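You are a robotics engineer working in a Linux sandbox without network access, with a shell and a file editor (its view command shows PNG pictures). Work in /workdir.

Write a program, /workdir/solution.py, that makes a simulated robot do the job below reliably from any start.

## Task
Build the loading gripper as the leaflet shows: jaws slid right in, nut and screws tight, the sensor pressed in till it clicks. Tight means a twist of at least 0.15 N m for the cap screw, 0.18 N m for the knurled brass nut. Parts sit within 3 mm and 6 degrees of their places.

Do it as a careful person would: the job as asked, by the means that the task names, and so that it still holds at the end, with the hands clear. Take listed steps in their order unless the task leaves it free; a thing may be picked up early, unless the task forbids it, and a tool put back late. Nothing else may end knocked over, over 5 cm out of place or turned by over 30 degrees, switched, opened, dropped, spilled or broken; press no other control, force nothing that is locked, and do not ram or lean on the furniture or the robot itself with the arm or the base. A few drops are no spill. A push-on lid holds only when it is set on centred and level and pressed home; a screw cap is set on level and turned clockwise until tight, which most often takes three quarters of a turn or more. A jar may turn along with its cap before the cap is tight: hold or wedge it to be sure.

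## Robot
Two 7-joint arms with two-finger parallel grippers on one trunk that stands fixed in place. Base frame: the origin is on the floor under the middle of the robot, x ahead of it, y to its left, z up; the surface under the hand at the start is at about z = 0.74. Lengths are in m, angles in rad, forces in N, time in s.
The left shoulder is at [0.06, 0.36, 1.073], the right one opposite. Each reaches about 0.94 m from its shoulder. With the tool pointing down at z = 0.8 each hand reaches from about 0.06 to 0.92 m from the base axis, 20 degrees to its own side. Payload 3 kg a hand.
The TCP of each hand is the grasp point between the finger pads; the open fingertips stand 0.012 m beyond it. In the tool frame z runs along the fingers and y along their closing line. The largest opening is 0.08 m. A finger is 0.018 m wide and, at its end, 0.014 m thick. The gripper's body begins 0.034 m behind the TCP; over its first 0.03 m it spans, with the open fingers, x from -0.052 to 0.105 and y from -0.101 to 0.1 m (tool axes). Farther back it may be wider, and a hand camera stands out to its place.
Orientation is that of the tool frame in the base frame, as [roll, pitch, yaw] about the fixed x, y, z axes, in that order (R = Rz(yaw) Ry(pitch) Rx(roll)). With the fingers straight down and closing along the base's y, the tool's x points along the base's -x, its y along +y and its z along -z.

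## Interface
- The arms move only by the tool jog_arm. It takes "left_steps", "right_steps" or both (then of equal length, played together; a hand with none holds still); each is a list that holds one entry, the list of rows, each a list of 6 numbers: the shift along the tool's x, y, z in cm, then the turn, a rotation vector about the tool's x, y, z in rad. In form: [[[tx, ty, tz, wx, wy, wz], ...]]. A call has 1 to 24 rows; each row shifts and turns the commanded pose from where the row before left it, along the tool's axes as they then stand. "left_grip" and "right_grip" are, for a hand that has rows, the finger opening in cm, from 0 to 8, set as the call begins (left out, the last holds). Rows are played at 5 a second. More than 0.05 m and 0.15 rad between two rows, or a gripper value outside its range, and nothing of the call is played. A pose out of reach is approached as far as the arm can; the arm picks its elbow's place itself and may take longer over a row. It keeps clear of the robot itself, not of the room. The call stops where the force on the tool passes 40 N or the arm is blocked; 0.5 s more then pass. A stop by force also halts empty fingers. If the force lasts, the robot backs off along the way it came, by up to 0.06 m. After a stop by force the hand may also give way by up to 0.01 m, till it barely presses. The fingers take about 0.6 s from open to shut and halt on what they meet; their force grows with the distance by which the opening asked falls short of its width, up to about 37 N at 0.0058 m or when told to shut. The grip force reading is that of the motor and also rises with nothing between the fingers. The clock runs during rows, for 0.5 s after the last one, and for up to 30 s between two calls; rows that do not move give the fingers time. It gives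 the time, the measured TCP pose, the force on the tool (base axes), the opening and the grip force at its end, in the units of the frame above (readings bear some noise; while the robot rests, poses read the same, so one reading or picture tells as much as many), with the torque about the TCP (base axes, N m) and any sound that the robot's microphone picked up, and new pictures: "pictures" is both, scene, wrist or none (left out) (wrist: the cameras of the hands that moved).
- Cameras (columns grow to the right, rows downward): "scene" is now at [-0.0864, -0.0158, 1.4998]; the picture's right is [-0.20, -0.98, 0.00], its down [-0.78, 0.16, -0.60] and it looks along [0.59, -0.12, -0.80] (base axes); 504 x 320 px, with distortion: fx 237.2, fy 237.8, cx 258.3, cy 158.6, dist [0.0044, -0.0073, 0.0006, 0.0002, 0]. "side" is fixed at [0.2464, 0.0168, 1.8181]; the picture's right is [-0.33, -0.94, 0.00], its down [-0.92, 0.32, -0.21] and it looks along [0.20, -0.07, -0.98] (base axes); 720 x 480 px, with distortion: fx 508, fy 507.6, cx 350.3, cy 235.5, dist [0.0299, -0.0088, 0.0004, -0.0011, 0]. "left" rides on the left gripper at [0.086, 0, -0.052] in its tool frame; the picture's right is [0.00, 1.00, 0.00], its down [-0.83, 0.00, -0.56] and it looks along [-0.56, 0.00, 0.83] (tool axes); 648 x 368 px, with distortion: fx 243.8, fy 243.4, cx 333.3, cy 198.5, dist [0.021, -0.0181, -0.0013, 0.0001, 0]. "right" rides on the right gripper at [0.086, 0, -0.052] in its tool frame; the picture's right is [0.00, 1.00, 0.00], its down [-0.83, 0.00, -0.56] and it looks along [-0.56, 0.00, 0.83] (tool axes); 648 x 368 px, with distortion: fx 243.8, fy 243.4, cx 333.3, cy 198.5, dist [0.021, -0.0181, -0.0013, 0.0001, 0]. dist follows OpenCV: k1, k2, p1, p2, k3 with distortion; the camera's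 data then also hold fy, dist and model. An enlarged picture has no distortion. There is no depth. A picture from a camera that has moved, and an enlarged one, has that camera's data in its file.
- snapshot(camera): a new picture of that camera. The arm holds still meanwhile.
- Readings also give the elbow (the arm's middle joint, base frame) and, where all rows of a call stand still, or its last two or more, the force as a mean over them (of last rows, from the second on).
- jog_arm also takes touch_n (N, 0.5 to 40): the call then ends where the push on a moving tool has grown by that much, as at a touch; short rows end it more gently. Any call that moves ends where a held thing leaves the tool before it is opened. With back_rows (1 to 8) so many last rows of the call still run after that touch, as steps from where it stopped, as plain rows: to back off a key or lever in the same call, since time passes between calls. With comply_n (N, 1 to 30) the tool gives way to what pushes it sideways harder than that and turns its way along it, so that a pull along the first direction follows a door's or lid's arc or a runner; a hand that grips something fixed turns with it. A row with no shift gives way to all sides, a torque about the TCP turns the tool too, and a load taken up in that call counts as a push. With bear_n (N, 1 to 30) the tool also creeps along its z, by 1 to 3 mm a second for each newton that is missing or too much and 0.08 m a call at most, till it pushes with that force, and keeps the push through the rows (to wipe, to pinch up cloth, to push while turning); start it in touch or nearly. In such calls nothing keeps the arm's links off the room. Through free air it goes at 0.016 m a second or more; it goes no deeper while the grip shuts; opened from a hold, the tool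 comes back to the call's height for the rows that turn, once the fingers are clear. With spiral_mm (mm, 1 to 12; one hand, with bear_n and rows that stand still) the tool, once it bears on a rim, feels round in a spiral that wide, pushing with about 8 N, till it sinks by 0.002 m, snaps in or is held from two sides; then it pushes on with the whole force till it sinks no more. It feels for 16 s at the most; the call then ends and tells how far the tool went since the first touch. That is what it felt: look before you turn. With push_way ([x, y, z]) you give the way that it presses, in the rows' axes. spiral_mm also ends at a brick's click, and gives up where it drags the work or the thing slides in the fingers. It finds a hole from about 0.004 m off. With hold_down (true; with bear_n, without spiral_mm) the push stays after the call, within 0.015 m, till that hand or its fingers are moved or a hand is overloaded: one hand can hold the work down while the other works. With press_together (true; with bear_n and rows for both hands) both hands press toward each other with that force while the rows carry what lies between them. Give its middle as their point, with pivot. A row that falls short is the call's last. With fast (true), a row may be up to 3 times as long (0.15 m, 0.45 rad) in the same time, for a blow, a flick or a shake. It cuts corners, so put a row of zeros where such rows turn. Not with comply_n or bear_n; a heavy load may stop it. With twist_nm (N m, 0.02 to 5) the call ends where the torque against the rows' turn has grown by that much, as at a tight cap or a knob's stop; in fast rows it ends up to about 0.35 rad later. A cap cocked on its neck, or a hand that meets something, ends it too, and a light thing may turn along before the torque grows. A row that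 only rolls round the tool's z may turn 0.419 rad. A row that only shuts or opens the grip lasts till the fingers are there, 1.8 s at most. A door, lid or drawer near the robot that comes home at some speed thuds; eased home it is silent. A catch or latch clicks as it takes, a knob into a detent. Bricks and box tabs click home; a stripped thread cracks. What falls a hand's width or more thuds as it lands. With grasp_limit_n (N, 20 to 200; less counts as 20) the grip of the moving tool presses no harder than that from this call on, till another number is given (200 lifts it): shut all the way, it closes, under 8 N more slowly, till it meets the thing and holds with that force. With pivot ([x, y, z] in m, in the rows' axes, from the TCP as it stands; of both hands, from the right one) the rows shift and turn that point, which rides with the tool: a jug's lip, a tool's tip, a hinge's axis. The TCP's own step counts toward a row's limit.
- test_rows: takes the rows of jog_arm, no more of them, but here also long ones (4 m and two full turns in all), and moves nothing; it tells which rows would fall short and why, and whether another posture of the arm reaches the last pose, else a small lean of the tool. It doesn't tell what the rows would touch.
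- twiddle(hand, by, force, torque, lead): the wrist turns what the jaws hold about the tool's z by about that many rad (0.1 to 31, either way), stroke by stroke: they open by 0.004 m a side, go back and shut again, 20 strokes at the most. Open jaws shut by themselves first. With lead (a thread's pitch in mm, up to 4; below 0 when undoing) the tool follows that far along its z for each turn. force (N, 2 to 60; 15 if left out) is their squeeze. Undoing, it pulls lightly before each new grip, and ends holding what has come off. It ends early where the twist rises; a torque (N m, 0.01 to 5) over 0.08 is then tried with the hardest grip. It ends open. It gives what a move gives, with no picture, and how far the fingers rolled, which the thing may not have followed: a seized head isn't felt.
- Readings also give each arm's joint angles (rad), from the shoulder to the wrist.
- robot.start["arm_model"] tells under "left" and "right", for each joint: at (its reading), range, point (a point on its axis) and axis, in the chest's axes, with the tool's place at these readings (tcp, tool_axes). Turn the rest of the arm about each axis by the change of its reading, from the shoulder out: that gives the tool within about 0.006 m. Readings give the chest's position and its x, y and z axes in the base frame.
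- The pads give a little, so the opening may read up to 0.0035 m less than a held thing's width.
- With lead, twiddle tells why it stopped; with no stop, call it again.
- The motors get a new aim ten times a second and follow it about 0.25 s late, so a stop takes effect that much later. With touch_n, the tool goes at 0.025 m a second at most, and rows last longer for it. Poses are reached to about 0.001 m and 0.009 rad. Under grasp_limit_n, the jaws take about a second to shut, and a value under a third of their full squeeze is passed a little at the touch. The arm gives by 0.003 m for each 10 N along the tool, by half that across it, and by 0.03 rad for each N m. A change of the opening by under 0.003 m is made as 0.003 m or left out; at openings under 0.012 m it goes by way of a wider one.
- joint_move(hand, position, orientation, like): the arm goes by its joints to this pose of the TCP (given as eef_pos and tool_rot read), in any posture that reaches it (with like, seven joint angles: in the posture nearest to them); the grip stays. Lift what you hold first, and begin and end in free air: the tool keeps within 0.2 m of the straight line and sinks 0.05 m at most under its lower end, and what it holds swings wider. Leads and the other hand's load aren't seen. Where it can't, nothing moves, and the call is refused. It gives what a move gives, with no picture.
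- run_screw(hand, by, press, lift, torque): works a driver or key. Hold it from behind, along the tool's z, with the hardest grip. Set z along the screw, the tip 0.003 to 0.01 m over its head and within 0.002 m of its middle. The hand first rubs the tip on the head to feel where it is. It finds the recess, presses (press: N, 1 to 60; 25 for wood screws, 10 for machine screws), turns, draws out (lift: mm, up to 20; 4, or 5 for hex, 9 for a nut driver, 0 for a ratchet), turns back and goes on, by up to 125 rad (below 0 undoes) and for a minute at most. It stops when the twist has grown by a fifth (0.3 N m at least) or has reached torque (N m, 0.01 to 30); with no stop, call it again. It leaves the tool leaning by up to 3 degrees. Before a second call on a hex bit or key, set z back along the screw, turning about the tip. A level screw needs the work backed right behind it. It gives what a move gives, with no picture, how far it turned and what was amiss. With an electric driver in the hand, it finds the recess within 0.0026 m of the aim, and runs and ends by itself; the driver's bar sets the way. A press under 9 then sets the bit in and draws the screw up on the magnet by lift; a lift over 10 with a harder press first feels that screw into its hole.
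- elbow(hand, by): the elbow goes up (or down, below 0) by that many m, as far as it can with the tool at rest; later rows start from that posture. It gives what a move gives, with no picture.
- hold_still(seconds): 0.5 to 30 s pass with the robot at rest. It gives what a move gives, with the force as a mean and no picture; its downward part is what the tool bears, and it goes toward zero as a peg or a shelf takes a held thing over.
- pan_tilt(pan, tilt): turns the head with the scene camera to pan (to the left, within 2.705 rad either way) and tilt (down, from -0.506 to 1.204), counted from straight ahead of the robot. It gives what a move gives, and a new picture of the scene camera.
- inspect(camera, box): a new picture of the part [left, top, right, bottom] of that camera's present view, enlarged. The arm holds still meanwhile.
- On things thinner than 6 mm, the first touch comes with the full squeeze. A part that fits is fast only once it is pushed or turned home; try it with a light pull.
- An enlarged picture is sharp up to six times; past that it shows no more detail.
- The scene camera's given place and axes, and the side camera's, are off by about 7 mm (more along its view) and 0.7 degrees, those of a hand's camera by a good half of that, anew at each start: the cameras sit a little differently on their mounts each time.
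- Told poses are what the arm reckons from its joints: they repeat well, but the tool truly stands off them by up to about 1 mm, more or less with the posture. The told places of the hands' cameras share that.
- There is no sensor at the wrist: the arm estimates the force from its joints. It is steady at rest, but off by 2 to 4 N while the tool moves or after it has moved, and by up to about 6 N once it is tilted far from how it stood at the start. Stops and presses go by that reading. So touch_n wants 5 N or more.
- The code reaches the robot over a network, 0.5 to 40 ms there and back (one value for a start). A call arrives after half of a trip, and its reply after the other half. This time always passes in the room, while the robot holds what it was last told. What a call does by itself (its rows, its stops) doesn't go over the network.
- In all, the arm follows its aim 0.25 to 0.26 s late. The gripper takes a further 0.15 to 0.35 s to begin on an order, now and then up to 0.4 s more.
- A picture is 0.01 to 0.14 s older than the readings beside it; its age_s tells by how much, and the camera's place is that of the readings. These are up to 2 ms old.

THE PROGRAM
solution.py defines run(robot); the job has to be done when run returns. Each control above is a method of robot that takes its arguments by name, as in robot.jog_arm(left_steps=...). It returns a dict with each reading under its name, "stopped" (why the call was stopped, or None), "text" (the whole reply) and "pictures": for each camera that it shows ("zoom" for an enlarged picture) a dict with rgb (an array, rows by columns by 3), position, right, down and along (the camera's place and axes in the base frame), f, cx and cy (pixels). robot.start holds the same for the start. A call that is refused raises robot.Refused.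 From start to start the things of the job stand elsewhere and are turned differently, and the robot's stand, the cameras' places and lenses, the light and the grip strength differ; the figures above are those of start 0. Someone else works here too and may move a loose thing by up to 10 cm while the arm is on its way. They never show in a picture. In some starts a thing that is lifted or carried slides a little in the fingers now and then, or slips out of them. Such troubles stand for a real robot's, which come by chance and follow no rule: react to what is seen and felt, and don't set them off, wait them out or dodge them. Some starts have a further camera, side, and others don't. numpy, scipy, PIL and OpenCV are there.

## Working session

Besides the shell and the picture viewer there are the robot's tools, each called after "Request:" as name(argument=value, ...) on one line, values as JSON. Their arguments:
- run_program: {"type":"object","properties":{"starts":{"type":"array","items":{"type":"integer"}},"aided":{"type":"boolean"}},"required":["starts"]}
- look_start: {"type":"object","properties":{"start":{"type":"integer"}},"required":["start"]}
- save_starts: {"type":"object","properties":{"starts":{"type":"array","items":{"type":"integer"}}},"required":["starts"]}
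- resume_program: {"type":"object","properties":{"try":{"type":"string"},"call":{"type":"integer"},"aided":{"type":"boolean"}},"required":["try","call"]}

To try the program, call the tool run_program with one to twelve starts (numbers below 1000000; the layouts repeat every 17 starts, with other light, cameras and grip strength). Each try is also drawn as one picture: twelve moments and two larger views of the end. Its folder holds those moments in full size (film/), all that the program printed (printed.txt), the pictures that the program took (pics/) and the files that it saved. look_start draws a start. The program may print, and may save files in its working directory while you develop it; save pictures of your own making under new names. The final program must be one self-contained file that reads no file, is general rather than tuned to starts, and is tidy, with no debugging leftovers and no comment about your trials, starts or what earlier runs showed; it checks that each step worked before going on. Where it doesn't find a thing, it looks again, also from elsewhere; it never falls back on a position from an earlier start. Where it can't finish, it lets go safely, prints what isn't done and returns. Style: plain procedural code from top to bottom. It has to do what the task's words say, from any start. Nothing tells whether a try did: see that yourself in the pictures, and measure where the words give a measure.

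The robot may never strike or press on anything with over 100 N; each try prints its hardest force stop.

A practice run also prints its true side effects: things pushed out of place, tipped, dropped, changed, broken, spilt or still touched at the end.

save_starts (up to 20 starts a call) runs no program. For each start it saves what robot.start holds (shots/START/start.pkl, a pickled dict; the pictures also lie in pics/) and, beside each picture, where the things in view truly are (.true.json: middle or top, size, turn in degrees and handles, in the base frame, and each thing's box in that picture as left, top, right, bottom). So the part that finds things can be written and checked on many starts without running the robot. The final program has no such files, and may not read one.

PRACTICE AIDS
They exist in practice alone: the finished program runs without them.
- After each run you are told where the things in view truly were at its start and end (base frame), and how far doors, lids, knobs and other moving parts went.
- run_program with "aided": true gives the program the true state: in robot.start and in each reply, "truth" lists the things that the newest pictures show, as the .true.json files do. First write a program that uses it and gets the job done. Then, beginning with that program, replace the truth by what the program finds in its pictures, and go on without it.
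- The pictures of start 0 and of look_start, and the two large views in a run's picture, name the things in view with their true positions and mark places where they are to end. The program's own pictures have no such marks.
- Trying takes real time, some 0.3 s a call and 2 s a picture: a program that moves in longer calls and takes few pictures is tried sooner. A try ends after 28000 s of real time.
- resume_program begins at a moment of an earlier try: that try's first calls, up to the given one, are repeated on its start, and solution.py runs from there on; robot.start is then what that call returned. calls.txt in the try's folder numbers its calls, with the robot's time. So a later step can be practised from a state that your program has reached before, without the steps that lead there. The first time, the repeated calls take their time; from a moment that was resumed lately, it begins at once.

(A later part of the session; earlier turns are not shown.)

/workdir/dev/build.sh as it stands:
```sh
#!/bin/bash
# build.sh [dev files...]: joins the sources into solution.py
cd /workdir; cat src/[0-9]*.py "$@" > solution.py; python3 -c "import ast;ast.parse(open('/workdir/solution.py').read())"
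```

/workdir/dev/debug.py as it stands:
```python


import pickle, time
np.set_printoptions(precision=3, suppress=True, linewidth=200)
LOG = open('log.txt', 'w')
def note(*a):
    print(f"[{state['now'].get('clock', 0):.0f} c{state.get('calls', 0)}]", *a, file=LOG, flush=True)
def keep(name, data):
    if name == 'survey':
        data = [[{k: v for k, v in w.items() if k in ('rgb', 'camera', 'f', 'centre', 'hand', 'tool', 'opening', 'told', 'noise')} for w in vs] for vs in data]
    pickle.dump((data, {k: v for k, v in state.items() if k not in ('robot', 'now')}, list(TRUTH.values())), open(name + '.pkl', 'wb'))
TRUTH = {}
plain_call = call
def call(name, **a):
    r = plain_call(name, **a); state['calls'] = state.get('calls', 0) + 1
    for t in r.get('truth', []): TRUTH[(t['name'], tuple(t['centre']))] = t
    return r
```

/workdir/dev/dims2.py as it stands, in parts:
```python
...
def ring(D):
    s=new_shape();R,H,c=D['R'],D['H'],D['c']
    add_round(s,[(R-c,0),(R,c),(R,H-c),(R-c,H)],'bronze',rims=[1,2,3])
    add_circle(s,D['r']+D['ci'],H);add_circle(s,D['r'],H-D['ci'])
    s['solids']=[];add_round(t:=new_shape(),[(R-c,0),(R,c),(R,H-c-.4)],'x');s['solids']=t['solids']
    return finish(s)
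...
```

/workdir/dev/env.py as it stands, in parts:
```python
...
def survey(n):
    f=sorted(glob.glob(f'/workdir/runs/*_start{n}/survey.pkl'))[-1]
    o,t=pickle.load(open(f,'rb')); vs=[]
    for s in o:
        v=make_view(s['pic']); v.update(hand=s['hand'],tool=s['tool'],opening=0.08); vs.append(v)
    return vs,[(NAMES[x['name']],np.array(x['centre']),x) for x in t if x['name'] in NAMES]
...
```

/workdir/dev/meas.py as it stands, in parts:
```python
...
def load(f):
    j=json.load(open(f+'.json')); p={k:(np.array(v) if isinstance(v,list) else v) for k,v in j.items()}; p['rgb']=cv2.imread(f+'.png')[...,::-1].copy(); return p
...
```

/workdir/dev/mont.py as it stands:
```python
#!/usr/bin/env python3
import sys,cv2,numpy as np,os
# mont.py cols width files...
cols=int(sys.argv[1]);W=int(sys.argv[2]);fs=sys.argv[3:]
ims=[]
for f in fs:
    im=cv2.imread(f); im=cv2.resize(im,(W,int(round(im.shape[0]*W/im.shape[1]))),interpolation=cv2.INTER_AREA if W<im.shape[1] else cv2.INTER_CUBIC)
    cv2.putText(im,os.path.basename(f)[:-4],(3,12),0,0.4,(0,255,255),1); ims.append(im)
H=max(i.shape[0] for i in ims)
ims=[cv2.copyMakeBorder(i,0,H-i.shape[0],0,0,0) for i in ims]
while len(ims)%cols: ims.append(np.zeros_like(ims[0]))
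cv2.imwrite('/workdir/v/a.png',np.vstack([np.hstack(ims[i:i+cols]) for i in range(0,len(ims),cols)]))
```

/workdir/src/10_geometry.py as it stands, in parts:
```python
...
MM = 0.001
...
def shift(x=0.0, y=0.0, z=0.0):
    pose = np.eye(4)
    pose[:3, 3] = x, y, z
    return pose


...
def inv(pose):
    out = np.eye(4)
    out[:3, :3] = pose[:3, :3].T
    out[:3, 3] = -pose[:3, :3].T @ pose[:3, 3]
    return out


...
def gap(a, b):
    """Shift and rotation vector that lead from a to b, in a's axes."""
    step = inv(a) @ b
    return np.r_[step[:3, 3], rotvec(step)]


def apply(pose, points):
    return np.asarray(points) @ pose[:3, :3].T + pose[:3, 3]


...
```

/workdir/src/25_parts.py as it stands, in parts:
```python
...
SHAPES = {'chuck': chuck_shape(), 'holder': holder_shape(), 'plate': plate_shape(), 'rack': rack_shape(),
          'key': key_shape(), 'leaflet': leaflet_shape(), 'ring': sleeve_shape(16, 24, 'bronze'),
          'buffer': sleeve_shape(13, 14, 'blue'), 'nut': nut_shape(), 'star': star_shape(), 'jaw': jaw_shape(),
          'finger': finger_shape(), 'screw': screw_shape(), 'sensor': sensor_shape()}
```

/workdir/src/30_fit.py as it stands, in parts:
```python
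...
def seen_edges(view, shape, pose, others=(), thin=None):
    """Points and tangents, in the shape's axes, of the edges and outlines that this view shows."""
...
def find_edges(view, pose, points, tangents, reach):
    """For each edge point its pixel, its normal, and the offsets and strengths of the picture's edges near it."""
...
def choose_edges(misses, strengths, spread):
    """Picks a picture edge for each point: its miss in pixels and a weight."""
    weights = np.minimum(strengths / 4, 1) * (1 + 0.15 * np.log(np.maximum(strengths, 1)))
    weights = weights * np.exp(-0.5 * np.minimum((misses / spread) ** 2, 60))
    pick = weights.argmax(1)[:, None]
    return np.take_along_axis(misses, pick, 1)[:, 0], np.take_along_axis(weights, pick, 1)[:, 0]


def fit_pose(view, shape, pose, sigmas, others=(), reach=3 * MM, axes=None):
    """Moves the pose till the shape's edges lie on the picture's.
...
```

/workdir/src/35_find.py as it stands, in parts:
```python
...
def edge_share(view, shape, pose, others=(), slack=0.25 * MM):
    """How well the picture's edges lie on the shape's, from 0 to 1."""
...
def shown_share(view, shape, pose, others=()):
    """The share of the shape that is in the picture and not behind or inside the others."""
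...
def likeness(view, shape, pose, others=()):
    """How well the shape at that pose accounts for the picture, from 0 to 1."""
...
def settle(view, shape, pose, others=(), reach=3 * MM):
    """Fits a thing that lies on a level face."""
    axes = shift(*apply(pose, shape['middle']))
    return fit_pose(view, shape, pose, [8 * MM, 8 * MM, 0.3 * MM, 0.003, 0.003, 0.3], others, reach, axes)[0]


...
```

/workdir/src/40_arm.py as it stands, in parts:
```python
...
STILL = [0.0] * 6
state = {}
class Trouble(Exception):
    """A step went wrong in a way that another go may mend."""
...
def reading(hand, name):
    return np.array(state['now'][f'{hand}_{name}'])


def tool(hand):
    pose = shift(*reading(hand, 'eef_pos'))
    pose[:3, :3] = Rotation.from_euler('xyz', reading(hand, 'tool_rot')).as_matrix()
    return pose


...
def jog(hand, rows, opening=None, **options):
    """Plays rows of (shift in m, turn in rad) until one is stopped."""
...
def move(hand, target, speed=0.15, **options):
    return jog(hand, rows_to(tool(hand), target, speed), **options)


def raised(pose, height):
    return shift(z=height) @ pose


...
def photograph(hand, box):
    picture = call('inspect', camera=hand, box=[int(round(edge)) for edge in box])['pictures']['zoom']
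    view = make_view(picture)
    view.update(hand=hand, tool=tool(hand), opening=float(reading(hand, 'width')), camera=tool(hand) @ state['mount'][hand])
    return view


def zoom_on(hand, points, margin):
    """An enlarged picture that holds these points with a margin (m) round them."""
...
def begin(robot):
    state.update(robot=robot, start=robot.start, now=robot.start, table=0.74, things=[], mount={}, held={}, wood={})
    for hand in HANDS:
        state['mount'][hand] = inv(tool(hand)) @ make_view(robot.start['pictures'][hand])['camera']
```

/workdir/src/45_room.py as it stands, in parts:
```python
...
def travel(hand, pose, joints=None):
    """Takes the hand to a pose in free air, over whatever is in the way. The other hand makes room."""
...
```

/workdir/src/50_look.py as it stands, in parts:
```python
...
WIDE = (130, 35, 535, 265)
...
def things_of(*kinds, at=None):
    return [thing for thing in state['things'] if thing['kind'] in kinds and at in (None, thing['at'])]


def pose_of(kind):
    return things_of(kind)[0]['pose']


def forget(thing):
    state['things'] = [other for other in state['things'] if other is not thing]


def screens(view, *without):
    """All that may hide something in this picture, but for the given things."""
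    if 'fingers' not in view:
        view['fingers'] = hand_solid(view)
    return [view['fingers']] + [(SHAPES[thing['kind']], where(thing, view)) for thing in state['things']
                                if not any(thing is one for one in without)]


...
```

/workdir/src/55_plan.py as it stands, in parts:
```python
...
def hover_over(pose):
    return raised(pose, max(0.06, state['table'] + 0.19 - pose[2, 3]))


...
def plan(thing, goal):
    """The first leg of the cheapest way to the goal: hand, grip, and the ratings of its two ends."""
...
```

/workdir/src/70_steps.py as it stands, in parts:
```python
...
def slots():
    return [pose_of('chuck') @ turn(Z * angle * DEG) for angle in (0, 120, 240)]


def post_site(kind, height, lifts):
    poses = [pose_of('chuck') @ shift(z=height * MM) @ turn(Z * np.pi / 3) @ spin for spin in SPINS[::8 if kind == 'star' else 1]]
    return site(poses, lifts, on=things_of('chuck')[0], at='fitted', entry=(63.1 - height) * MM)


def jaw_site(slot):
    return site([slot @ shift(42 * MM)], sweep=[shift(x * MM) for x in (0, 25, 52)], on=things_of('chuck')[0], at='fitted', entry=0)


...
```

```bash
cd /workdir && cat > src/60_carry.py <<'EOF'


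# ---------------------------------------------------------------- taking and leaving things

def arrive(hand, target, speed=0.1, tolerance=0.3 * MM, **options):
    """A straight move in free air, trimmed till the hand is there."""
    for _ in range(4):
        reply = move(hand, target, speed, **options)
        if reply['stopped']:
            raise Trouble(f'the {hand} hand met something: {reply["stopped"]}')
        miss = gap(tool(hand), target)
        if np.linalg.norm(miss[:3]) < tolerance and np.linalg.norm(miss[3:]) < 20 * tolerance:
            break
        options.pop('opening', None)
    note('  arrive', _, miss / MM)
    if np.linalg.norm(miss[:3]) > max(2 * MM, 3 * tolerance):
        raise Trouble(f'the {hand} hand cannot get there')


def creep(hand, target, speed, force=6.0):
    """A slow straight move that ends at a touch. Returns how far the hand stayed short of the target."""
    reply = move(hand, target, speed, touch_n=force)
    note('  creep', gap(tool(hand), target) / MM, reading(hand, 'force'), (reply['stopped'] or '')[:60], heard(reply))
    return np.linalg.norm(gap(tool(hand), target)[:3])


def grip(hand, opening):
    jog(hand, [STILL], opening)
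    return float(reading(hand, 'width'))


def heard(reply):
    return str(reply.get('sound', '')) + ' '.join(line for line in reply['text'].splitlines() if 'sound' in line.lower())


def close_up(hand, thing, margin=8 * MM, pose=None):
    return zoom_on(hand, apply(thing['pose'] if pose is None else pose, SHAPES[thing['kind']]['corners']), margin)


def resight_body(hand):
    """Measures the body afresh with this hand's camera; all that sits on it follows. Returns the picture."""
    chuck, shape = things_of('chuck')[0], SHAPES['chuck']
    view = zoom_on(hand, apply(chuck['pose'], shape['corners'][shape['corners'][:, 2] >= 0]), 0)
    seen, share = fit_pose(view, shape, chuck['pose'], [1 * MM] * 3 + [0.001, 0.001, 0.01], screens(view, chuck), 2 * MM)
    note('  body', gap(chuck['pose'], seen) / MM, round(share, 2))
    if share > 0.35:
        change = seen @ inv(chuck['pose'])
        for thing in state['things']:
            if thing['at'] == 'fitted' or thing['kind'] in ('chuck', 'holder', 'plate'):
                thing['pose'] = change @ thing['pose']
    return view


def review(hand):
    """Looks whether the loose things in view are still where they were. Returns whether any has gone or come."""
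    view, changed = photograph(hand, WIDE), False
    for thing in [thing for thing in state['things'] if thing['at'] in ('table', 'rack')]:
        shape, others = SHAPES[thing['kind']], screens(view, thing)
        if thing['at'] == 'table' and shown_share(view, shape, thing['pose'], others) > 0.85:
            seen = settle(view, shape, thing['pose'], others)
            score = likeness(view, shape, seen, others)
            if score < 0.3:
                note('  gone', thing['kind'], score)
                forget(thing)
                changed = True
    return changed


def sight_loose(hand, thing):
    """Measures a loose thing from near by."""
    view, shape = close_up(hand, thing), SHAPES[thing['kind']]
    others = screens(view, thing)
    seen = settle(view, shape, settle(view, shape, thing['pose'], others, 4 * MM), others, 1 * MM)
    score = edge_share(view, shape, seen, others)
    note('  sight', thing['kind'], gap(thing['pose'], seen) / MM, round(score, 2))
    show(view, shape, seen, others)
    if score < 0.35:
        forget(thing)
        raise Trouble(f'the {thing["kind"]} is not where it was')
    change, thing['pose'] = seen @ inv(thing['pose']), seen
    return change


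def take(thing, leg):
    hand, pose = leg['hand'], leg['from']
    travel(hand, hover_over(pose @ leg['grip']), leg['from joints'])
    if review(hand):
        raise Trouble('things have been moved')
    pose = sight_loose(hand, thing) @ pose
    grasp = pose @ leg['grip']
    arrive(hand, raised(grasp, 0.05), 0.2, 2 * MM, opening=leg['width'] + 2 * PLAY)
    arrive(hand, raised(grasp, 4 * MM), 0.06, 0.5 * MM)
    arrive(hand, grasp, 0.01, 0.4 * MM)
    aside = gap(tool(hand), grasp)[:3] * [1, 0, 1]
    width = grip(hand, 0)
    note('  grip', width / MM, reading(hand, 'grip_force'), reading(hand, 'force'))
    if not leg['width'] - 4 * MM < width < leg['width'] + 1.5 * MM:
        raise Trouble(f'the fingers missed the {thing["kind"]}')
    state['held'][hand] = (thing, shift(*aside) @ inv(leg['grip']))
    thing['at'] = 'hand'
    move(hand, raised(tool(hand), 0.03), 0.05)
    move(hand, hover_over(grasp), 0.15)
    sight_held(hand)


def sight_held(hand):
    """Measures how the held thing sits in the fingers."""
    thing, hold = state['held'][hand]
    shape = SHAPES[thing['kind']]
    view = close_up(hand, thing, 4 * MM, tool(hand) @ hold)
    others, axes = screens(view, thing), view['tool'] @ shift(z=7 * MM)
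    seen, share = fit_pose(view, shape, view['tool'] @ hold, [2 * MM, 0.3 * MM, 2 * MM, 0.01, 0.06, 0.01], others, 2 * MM, axes)
    note('  held', gap(axes, seen @ inv(view['tool'] @ hold) @ axes) / MM, round(share, 2), round(edge_share(view, shape, seen, others), 2))
    show(view, shape, seen, others)
    return inv(view['tool']) @ seen


def let_go(hand, pose, at):
    """Opens the fingers on a thing that then rests at this pose, and draws the hand up."""
    thing = state['held'].pop(hand)[0]
    grip(hand, reading(hand, 'width') + 2 * PLAY + 1 * MM)
    thing.update(pose=pose, at=at)
    move(hand, raised(tool(hand), 0.02), 0.05)
    move(hand, hover_over(tool(hand)), 0.15, opening=0.06)


def bring(leg):
    """Carries the held thing over its place and measures both. Returns the thing's pose for letting go, and at rest."""
    hand, place = leg['hand'], leg['site']
    base = place['on'] or {'pose': np.eye(4), 'at': 'table', 'kind': None}
    local, lift = inv(base['pose']) @ leg['to'], leg['to'][2, 3] - place['poses'][0][2, 3]
    travel(hand, raised(leg['to'] @ leg['grip'], max(place['entry'] - lift, 0) + place.get('above', 0.045)), leg['to joints'])
    if base['at'] in ('fixed', 'fitted'):
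        view = resight_body(hand)
    if base['kind'] not in (None, 'chuck'):
        view = close_up(hand, base, 4 * MM)
        shape, others = SHAPES[base['kind']], screens(view, base)
        seen = fit_pose(view, shape, base['pose'], [1 * MM, 1 * MM, 0.3 * MM, 0.002, 0.002, 0.02], others, 2 * MM)[0]
        note('  base', base['kind'], gap(base['pose'], seen) / MM, round(edge_share(view, shape, seen, others), 2))
        show(view, shape, seen, others)
        base['pose'] = seen
    sight_held(hand)
    return base['pose'] @ local, raised(base['pose'] @ local, -lift)


def lower(leg):
    """Sets the held thing down or puts it over or into what takes it."""
    hand, (pose, rest) = leg['hand'], bring(leg)
    back = inv(state['held'][hand][1])
    mouth = raised(rest, leg['site']['entry']) @ back
    arrive(hand, raised(mouth, 2.5 * MM), 0.04)
    if mouth[2, 3] - (pose @ back)[2, 3] > 6 * MM and creep(hand, raised(mouth, -3 * MM), 0.005) > 1.5 * MM:
        raise Trouble('it does not go in')
    if mouth[2, 3] - (pose @ back)[2, 3] > 10 * MM and creep(hand, raised(pose @ back, 2 * MM), 0.02, 8) > 2 * MM:
        raise Trouble('it does not go down')
    if creep(hand, pose @ back, 0.004) > 1.5 * MM:
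        raise Trouble('it does not go home')
    let_go(hand, rest, leg['site']['at'])


def slide_in(leg):
    """Sets the held jaw's nose on the ledge and slides it along its slot to the ring."""
    hand, pose = leg['hand'], bring(leg)[0]
    back = inv(state['held'][hand][1])
    arrive(hand, pose @ shift(51 * MM, 0, 3 * MM) @ back, 0.05)
    creep(hand, pose @ shift(51 * MM, 0, 0) @ back, 0.004)
    for out, speed in ((44, 0.005), (24, 0.015), (4, 0.015), (-0.5, 0.004)):
        if creep(hand, pose @ shift(out * MM) @ back, speed, 8) > 2 * MM:
            raise Trouble('the jaw sticks')
    let_go(hand, pose, 'fitted')


def check_fitted(hand, thing):
    resight_body(hand)
    view, shape = close_up(hand, thing), SHAPES[thing['kind']]
    others = screens(view, thing)
    seen = fit_pose(view, shape, thing['pose'], [2 * MM, 2 * MM, 2 * MM, 0.01, 0.01, 0.1], others, 3 * MM)[0]
    note('  fitted', thing['kind'], gap(thing['pose'], seen) / MM, round(edge_share(view, shape, seen, others), 2))
    show(view, shape, seen, others)
    return seen


def deliver(kind, goal, put):
    thing = [thing for thing in things_of(kind) if thing['at'] != 'fitted'][0]
    while thing['at'] != 'fitted':
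        leg = plan(thing, goal())
        take(thing, leg)
        (put if leg['site']['at'] == 'fitted' else lower)(leg)
    thing['pose'] = check_fitted(leg['hand'], thing)
    return thing
EOF
sed -i "s/entry=(63.1 - height) \* MM)/entry=(50.5 - height) * MM)/; s/on=things_of('chuck')\[0\], at='fitted', entry=0)/on=things_of('chuck')[0], at='fitted', entry=0, above=0.08)/" src/70_steps.py
cat >> dev/debug.py <<'EOF'
def show(view, shape, pose, others=()):
    im = (255 * (view['rgb'][..., ::-1] / 255) ** 0.8).astype(np.uint8).copy()
    p, t = seen_edges(view, shape, pose, others)
    if len(p):
        px, n, o, s = find_edges(view, pose, p, t, 3); m, w = choose_edges(o, s, 1.0)
        for (u, v), mm, ww in zip(px, m, w):
            cv2.circle(im, (int(u * 16), int(v * 16)), 14, (0, 255, 0) if abs(mm) < 1.5 and ww > .1 else (255, 0, 255), -1, cv2.LINE_AA, 4)
    cv2.imwrite(f"s{state['calls']:04d}.jpg", im)
    pickle.dump(({k: v for k, v in view.items() if k in ('rgb', 'camera', 'f', 'centre', 'hand', 'tool', 'opening')}, [k for k in SHAPES if SHAPES[k] is shape][0], pose,
                 [(t['kind'], t['pose'], t['at']) for t in state['things']], {h: (t['kind'], p) for h, (t, p) in state['held'].items()}), open(f"s{state['calls']:04d}.pkl", 'wb'))
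def checkpoint(name):
    note('CHECKPOINT', name); keep(name, None)
def resume(robot, f):
    d, st, tr = pickle.load(open(f, 'rb')); state.update(st, robot=robot, now=robot.start)
EOF
cat > dev/e4.py <<'EOF'
def run(robot):
    begin(robot)
    survey(); checkpoint('c0')
    try:
        deliver('ring',lambda:post_site('ring',0,(0.5,4,6,8,10)),lower); checkpoint('c1')
        for i in range(3):
            deliver('jaw',lambda:jaw_site(slots()[i]),slide_in); checkpoint(f'c2{i}')
        deliver('buffer',lambda:post_site('buffer',24,(0.5,4)),lower); checkpoint('c3')
        deliver('star',lambda:post_site('star',38,(0.3,)),lower); checkpoint('c4')
    except Trouble as e: note('TROUBLE',e); print(e)
EOF
dev/build.sh dev/debug.py dev/e4.py
```

```text
(no output)
```

Request:
run_program(starts=[0])

```text
start 0: the program ran to its end; ended at 102 s after 58 calls; force stops 0; side effects: gripper wedge is still touched; picture: runs/014_start0/film.png
truly, at the start (base frame, m): base jaw middle [0.61, 0.056, 0.757], turned 103.0 degrees; gripper finger middle [0.346, 0.01, 0.765], turned -73.0 degrees; base jaw middle [0.527, 0.054, 0.757], turned 45.0 degrees; gripper finger middle [0.441, 0.242, 0.765], turned -120.0 degrees; base jaw middle [0.513, 0.163, 0.757], turned -36.0 degrees; gripper finger middle [0.522, 0.292, 0.765], turned -138.0 degrees; bronze ring middle [0.522, -0.184, 0.752], turned 47.0 degrees; blue buffer middle [0.384, 0.171, 0.747], turned -87.0 degrees; pusher star middle [0.42, -0.188, 0.747], turned -148.0 degrees; cap screw middle [0.588, -0.203, 0.745], turned 140.0 degrees; cap screw middle [0.414, -0.303, 0.745], turned 37.0 degrees; cap screw middle [0.562, -0.339, 0.745], turned 153.0 degrees; knurled brass nut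 middle [0.442, -0.463, 0.746], turned 117.0 degrees; green sensor middle [0.565, -0.5, 0.749], turned 10.0 degrees; cross-handled hex key middle [0.652, -0.345, 0.798], turned -83.0 degrees; screw rack middle [0.51, -0.34, 0.754], turned -90.0 degrees
truly, at the end (base frame, m): base jaw middle [0.61, 0.056, 0.757], turned 103.0 degrees; gripper finger middle [0.346, 0.01, 0.765], turned -73.0 degrees; base jaw middle [0.527, 0.054, 0.757], turned 45.0 degrees; gripper finger middle [0.441, 0.242, 0.765], turned -120.0 degrees; base jaw middle [0.513, 0.163, 0.757], turned -36.0 degrees; gripper finger middle [0.522, 0.292, 0.765], turned -138.0 degrees; bronze ring middle [0.56, -0.07, 0.827], turned -178.0 degrees; blue buffer middle [0.384, 0.171, 0.747], turned -87.0 degrees; pusher star middle [0.42, -0.188, 0.747], turned -148.0 degrees; cap screw middle [0.588, -0.203, 0.745], turned 140.0 degrees; cap screw middle [0.414, -0.303, 0.745], turned 37.0 degrees; cap screw middle [0.562, -0.339, 0.745], turned 153.0 degrees; knurled brass nut middle [0.442, -0.463, 0.746], turned 117.0 degrees; green sensor middle [0.565, -0.5, 0.749], turned 10.0 degrees; leaflet middle [0.834, -0.066, 0.873], turned -86.0 degrees; screw rack middle [0.51, -0.34, 0.754], turned -90.0 degrees
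it does not go down
```

```bash
cd /workdir; d=$(ls -d runs/*_start0 | tail -1); echo $d; grep -v found $d/log.txt | cut -c1-190
```

```text
runs/014_start0
[29 c22] calibrate right [ 3.346 -0.381  0.307 -2.999  0.469 -0.275  2.329  1.315 -3.417 -5.163  0.346  1.344] [0.82  0.122 1.173 0.804 0.449 0.381] 5
[47 c33] calibrate left [-0.95  -0.439  1.002 -2.313  0.461 -3.031  0.806  0.192 -4.022 -2.993 -1.07  10.087] [1.072 0.895 0.656 0.389 0.453 0.499] 5
[47 c33] CHECKPOINT c0
[47 c33] plan ring left to fitted 2.52 0.59 1.93 tilts [30, 30] grip [-3.5    0.    23.062]
[78 c36]   sight ring [  -0.304   -1.719    0.227   -0.601    0.657 -205.144] 0.95
[80 c37]   arrive 0 [-0.508 -0.326  0.326 -0.245 -1.436 -2.621]
[83 c41]   arrive 3 [ 0.178 -0.558 -0.436  4.446  3.561  1.722]
[86 c45]   arrive 3 [-0.127  0.21  -0.379 -2.746 -0.437 -1.756]
[88 c46]   grip 31.2 36.7 [1.  0.3 0.9]
[91 c49]   held [ 0.37  -0.192  1.306  2.673 27.696  1.565] 0.55 0.57
[94 c51]   body [-0.267 -0.01  -0.02  -0.024  0.105 -0.676] 0.9
[94 c52]   held [  1.839  -0.231   0.696   3.663 -33.324   2.303] 0.96 0.95
[98 c56]   arrive 3 [-0.24  -0.249 -0.226  1.27   1.695 -2.041]
[100 c57]   creep [ 0.005 -0.099  1.3    1.269  2.695 -2.044] [ 1.6 -0.3  1.1]  
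[102 c58]   creep [-3.506 -0.598  8.868 -4.254 -4.29   7.48 ] [ 6.7 -3.  -3.5] stopped in row 9 (left hand): the force on the tool changed  
[102 c58] TROUBLE it does not go down
```

```bash
cd /workdir && d=runs/014_start0; dev/mont.py 3 640 $d/s*.jpg; ls $d/film | head -20; tail -5 $d/calls.txt
```

```text
00_0s.png
01_5s.png
02_19s.png
03_24s.png
04_29s.png
05_37s.png
06_47s.png
07_78s.png
08_84s.png
09_89s.png
10_102s.png
11_102s.png
54 96.8 s jog_arm
55 97.5 s jog_arm
56 98.2 s jog_arm
57 99.9 s jog_arm
58 102.2 s jog_arm
```

View /workdir/v/a.png

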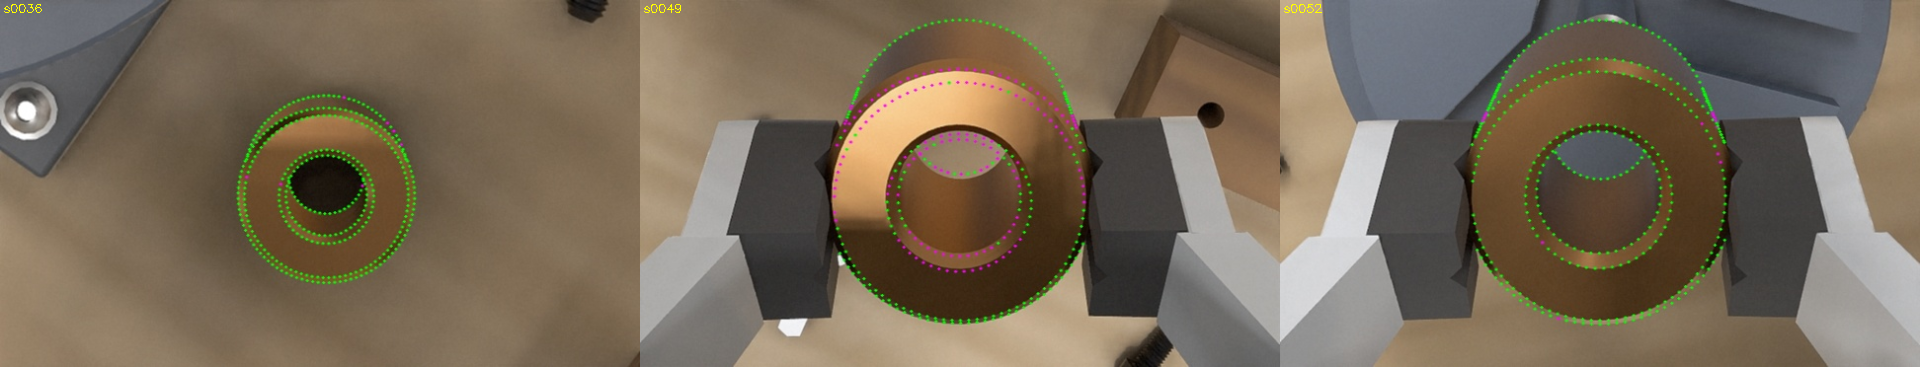

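View /workdir/runs/014_start0/film.png

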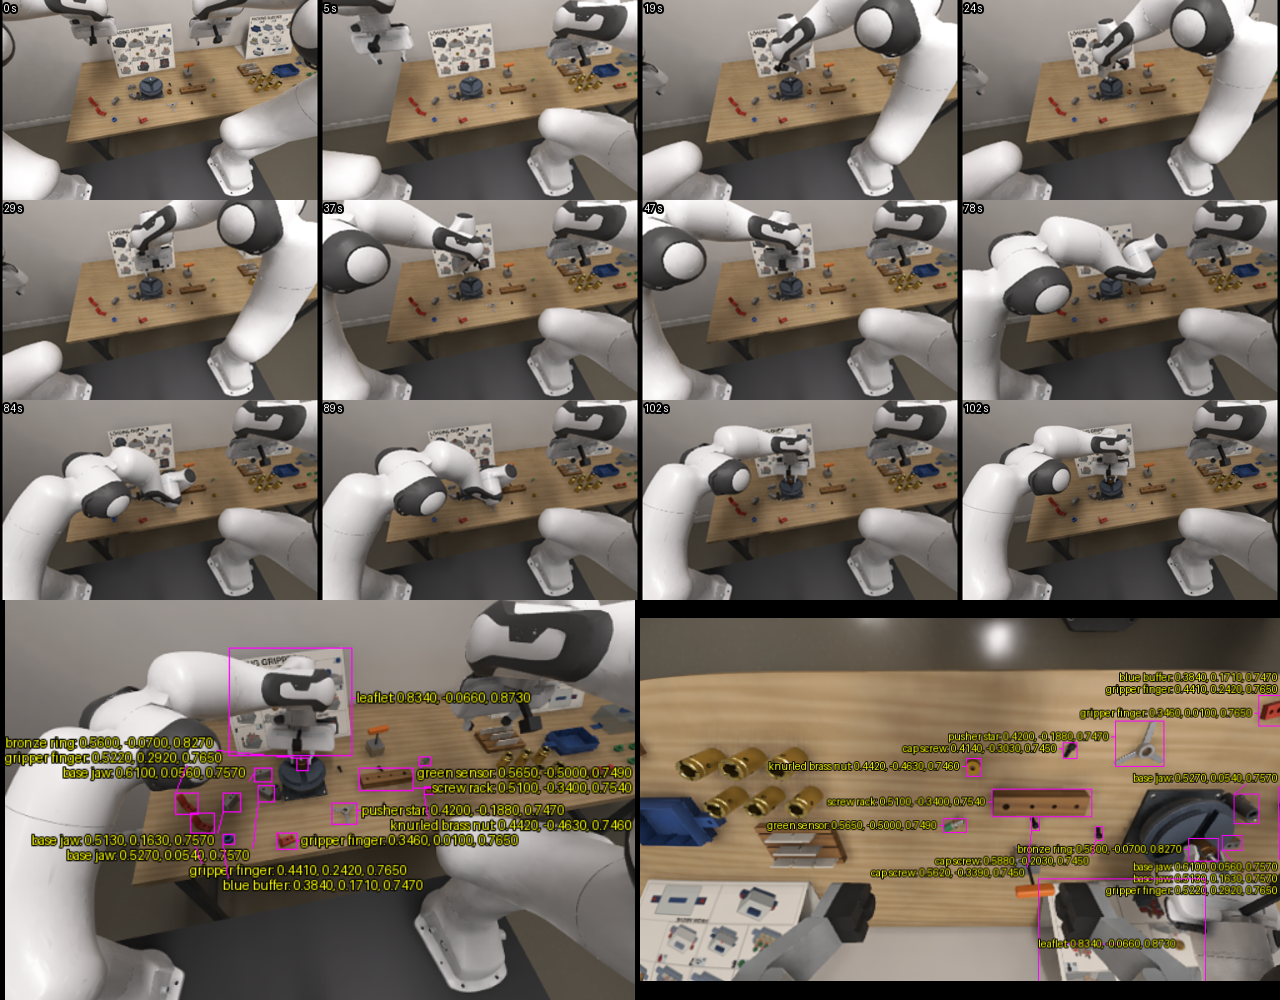

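```bash
cd /workdir && cat > dev/e5.py <<'EOF'
def run(robot):
    resume(robot,'/workdir/runs/014_start0/c0.pkl'); state['calls']=45
    h='left'; th=things_of('ring')[0]; shape=SHAPES['ring']
    d=pickle.load(open('/workdir/runs/014_start0/s0036.pkl','rb')); th['pose']=d[2]
    note('chuck',pose_of('chuck')[:3,3],'ring',th['pose'][:3,3]/MM)
    def look(tag,P):
        view=close_up(h,th,4*MM,P); others=screens(view,th); best=(0,None)
        for dx in(-1.5,0,1.5):
            s,share=fit_pose(view,shape,view['tool']@shift(dx*MM)@inv(view['tool'])@P,[2*MM]*3+[.03,.03,.001],others,2*MM)
            if share>best[0]: best=(share,s)
        s=best[1]; show(view,shape,s,others)
        note(tag,'world',apply(s,[0,0,.012])/MM,s[:3,2]/MM,'in tool',apply(inv(view['tool'])@s,[0,0,.017])/MM,(inv(view['tool'])@s)[:3,2],round(best[0],2)); return s
    s=look('open',th['pose'])
    note(grip(h,0.036)); s=look('near',s)
    note(grip(h,0)); s=look('shut',s); hold=inv(tool(h))@s
    move(h,raised(tool(h),.01),.02); s=look('up',tool(h)@hold)
    move(h,raised(tool(h),.1),.15); s=look('up2',tool(h)@hold)
    r=call('hold_still',seconds=2); s=look('up3',tool(h)@hold); print(r['text'],r.keys())
EOF
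dev/build.sh dev/debug.py dev/e5.py
```

```text
(no output)
```

Request:
resume_program(try="014_start0", call=45)

```text
start 0: the program ran to its end; ended at 94 s after 11 calls; force stops 0; side effects: gripper wedge is still touched; picture: runs/015_start0/film.png
truly, at the start (base frame, m): base jaw middle [0.61, 0.056, 0.757], turned 103.0 degrees; gripper finger middle [0.346, 0.01, 0.765], turned -73.0 degrees; base jaw middle [0.527, 0.054, 0.757], turned 45.0 degrees; gripper finger middle [0.441, 0.242, 0.765], turned -120.0 degrees; base jaw middle [0.513, 0.163, 0.757], turned -36.0 degrees; gripper finger middle [0.522, 0.292, 0.765], turned -138.0 degrees; bronze ring middle [0.522, -0.184, 0.752], turned 47.0 degrees; blue buffer middle [0.384, 0.171, 0.747], turned -87.0 degrees; pusher star middle [0.42, -0.188, 0.747], turned -148.0 degrees; cap screw middle [0.588, -0.203, 0.745], turned 140.0 degrees; cap screw middle [0.414, -0.303, 0.745], turned 37.0 degrees; cap screw middle [0.562, -0.339, 0.745], turned 153.0 degrees; knurled brass nut middle [0.442, -0.463, 0.746], turned 117.0 degrees; green sensor middle [0.565, -0.5, 0.749], turned 10.0 degrees; cross-handled hex key middle [0.652, -0.345, 0.798], turned -83.0 degrees; screw rack middle [0.51, -0.34, 0.754], turned -90.0 degrees
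truly, at the end (base frame, m): base jaw middle [0.61, 0.056, 0.757], turned 103.0 degrees; gripper finger middle [0.346, 0.01, 0.765], turned -73.0 degrees; base jaw middle [0.527, 0.054, 0.757], turned 45.0 degrees; gripper finger middle [0.441, 0.242, 0.765], turned -120.0 degrees; base jaw middle [0.513, 0.163, 0.757], turned -36.0 degrees; gripper finger middle [0.522, 0.292, 0.765], turned -138.0 degrees; bronze ring middle [0.523, -0.184, 0.862], turned 44.0 degrees; blue buffer middle [0.384, 0.171, 0.747], turned -87.0 degrees; pusher star middle [0.42, -0.188, 0.747], turned -148.0 degrees; cap screw middle [0.588, -0.203, 0.745], turned 140.0 degrees; cap screw middle [0.414, -0.303, 0.745], turned 37.0 degrees; cap screw middle [0.562, -0.339, 0.745], turned 153.0 degrees; knurled brass nut middle [0.442, -0.463, 0.746], turned 117.0 degrees; green sensor middle [0.565, -0.5, 0.749], turned 10.0 degrees; screw rack middle [0.51, -0.34, 0.754], turned -90.0 degrees; cross-handled hex key middle [0.652, -0.345, 0.798], turned -83.0 degrees
clock: 93.8
left_eef_pos: [0.5181, -0.1861, 0.8733]
left_tool_rot: [-3.138, -0.524, 0.422]
left_force: [1.9, 0.3, -0.9]
left_mean force: [1.86, 0.45, -0.85]
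left_torque: [-0.05, 0.17, -0.2]
left_width: 0.0312
left_grip_force: 36.8
left_joint angles: [1.002, 0.717, -0.045, 1.58, -0.658, 0.864, -1.309]
left_elbow: [0.2081, 0.1349, 1.257]
right_eef_pos: [0.3602, -0.4697, 1.0797]
right_tool_rot: [3.141, -0.002, 3.14]
right_force: [0.5, -0.5, -0.7]
right_mean force: [0.51, -0.5, -0.65]
right_torque: [-0.01, 0.05, -0.08]
right_width: 0.0801
right_grip_force: 0.0
right_joint angles: [-0.344, -0.745, -0.005, 2.717, -0.003, 1.171, -0.346]
right_elbow: [-0.0851, -0.3079, 1.3608]
chest position: [0.0, 0.0001, 1.073]
chest axes: [[1.0, 0.0, 0.0], [0.0, 1.0, 0.0], [0.0, 0.0, 1.0]]
head pan, tilt: [-0.201, 0.923] dict_keys(['stopped', 'text', 'clock', 'left_eef_pos', 'left_tool_rot', 'left_force', 'left_mean force', 'left_torque', 'left_width', 'left_grip_force', 'left_joint angles', 'left_elbow', 'right_eef_pos', 'right_tool_rot', 'right_force', 'right_mean force', 'right_torque', 'right_width', 'right_grip_force', 'right_joint angles', 'right_elbow', 'chest position', 'chest axes', 'head pan, tilt', 'pictures'])
```

```bash
cd /workdir; d=$(ls -d runs/* | tail -1); echo $d; grep -v found $d/log.txt | cut -c1-190; dev/mont.py 3 640 $d/s*.jpg
```

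```text
runs/015_start0
[86 c45] chuck [ 0.559 -0.071  0.796] ring [ 520.883 -184.788  740.198]
[86 c46] open world [ 521.688 -184.793  752.802] [   0.51    -0.386 1000.   ] in tool [0.785 0.568 6.455] [ 0.501 -0.003 -0.866] 0.99
[87 c47] 0.0359
[87 c48] near world [ 521.812 -184.692  752.69 ] [   0.218   -0.957 1000.   ] in tool [ 1.288 -0.069  6.647] [ 0.5   -0.002 -0.866] 0.98
[88 c49] 0.0312
[88 c50] shut world [ 521.676 -184.484  752.7  ] [  1.065  -0.938 999.999] in tool [ 1.306 -0.18   6.646] [ 0.501 -0.002 -0.866] 0.99
[90 c52] up world [ 521.586 -184.411  763.297] [  0.757   0.865 999.999] in tool [ 1.305 -0.174  6.648] [ 0.501 -0.002 -0.865] 0.98
[91 c54] up2 world [ 522.44  -183.563  863.014] [  9.552   1.593 999.953] in tool [ 1.309 -0.167  6.863] [ 0.508 -0.001 -0.861] 0.99
[94 c56] up3 world [ 522.129 -184.048  863.006] [  9.608   1.592 999.953] in tool [ 1.302 -0.184  6.868] [ 0.508 -0.001 -0.861] 0.99
```

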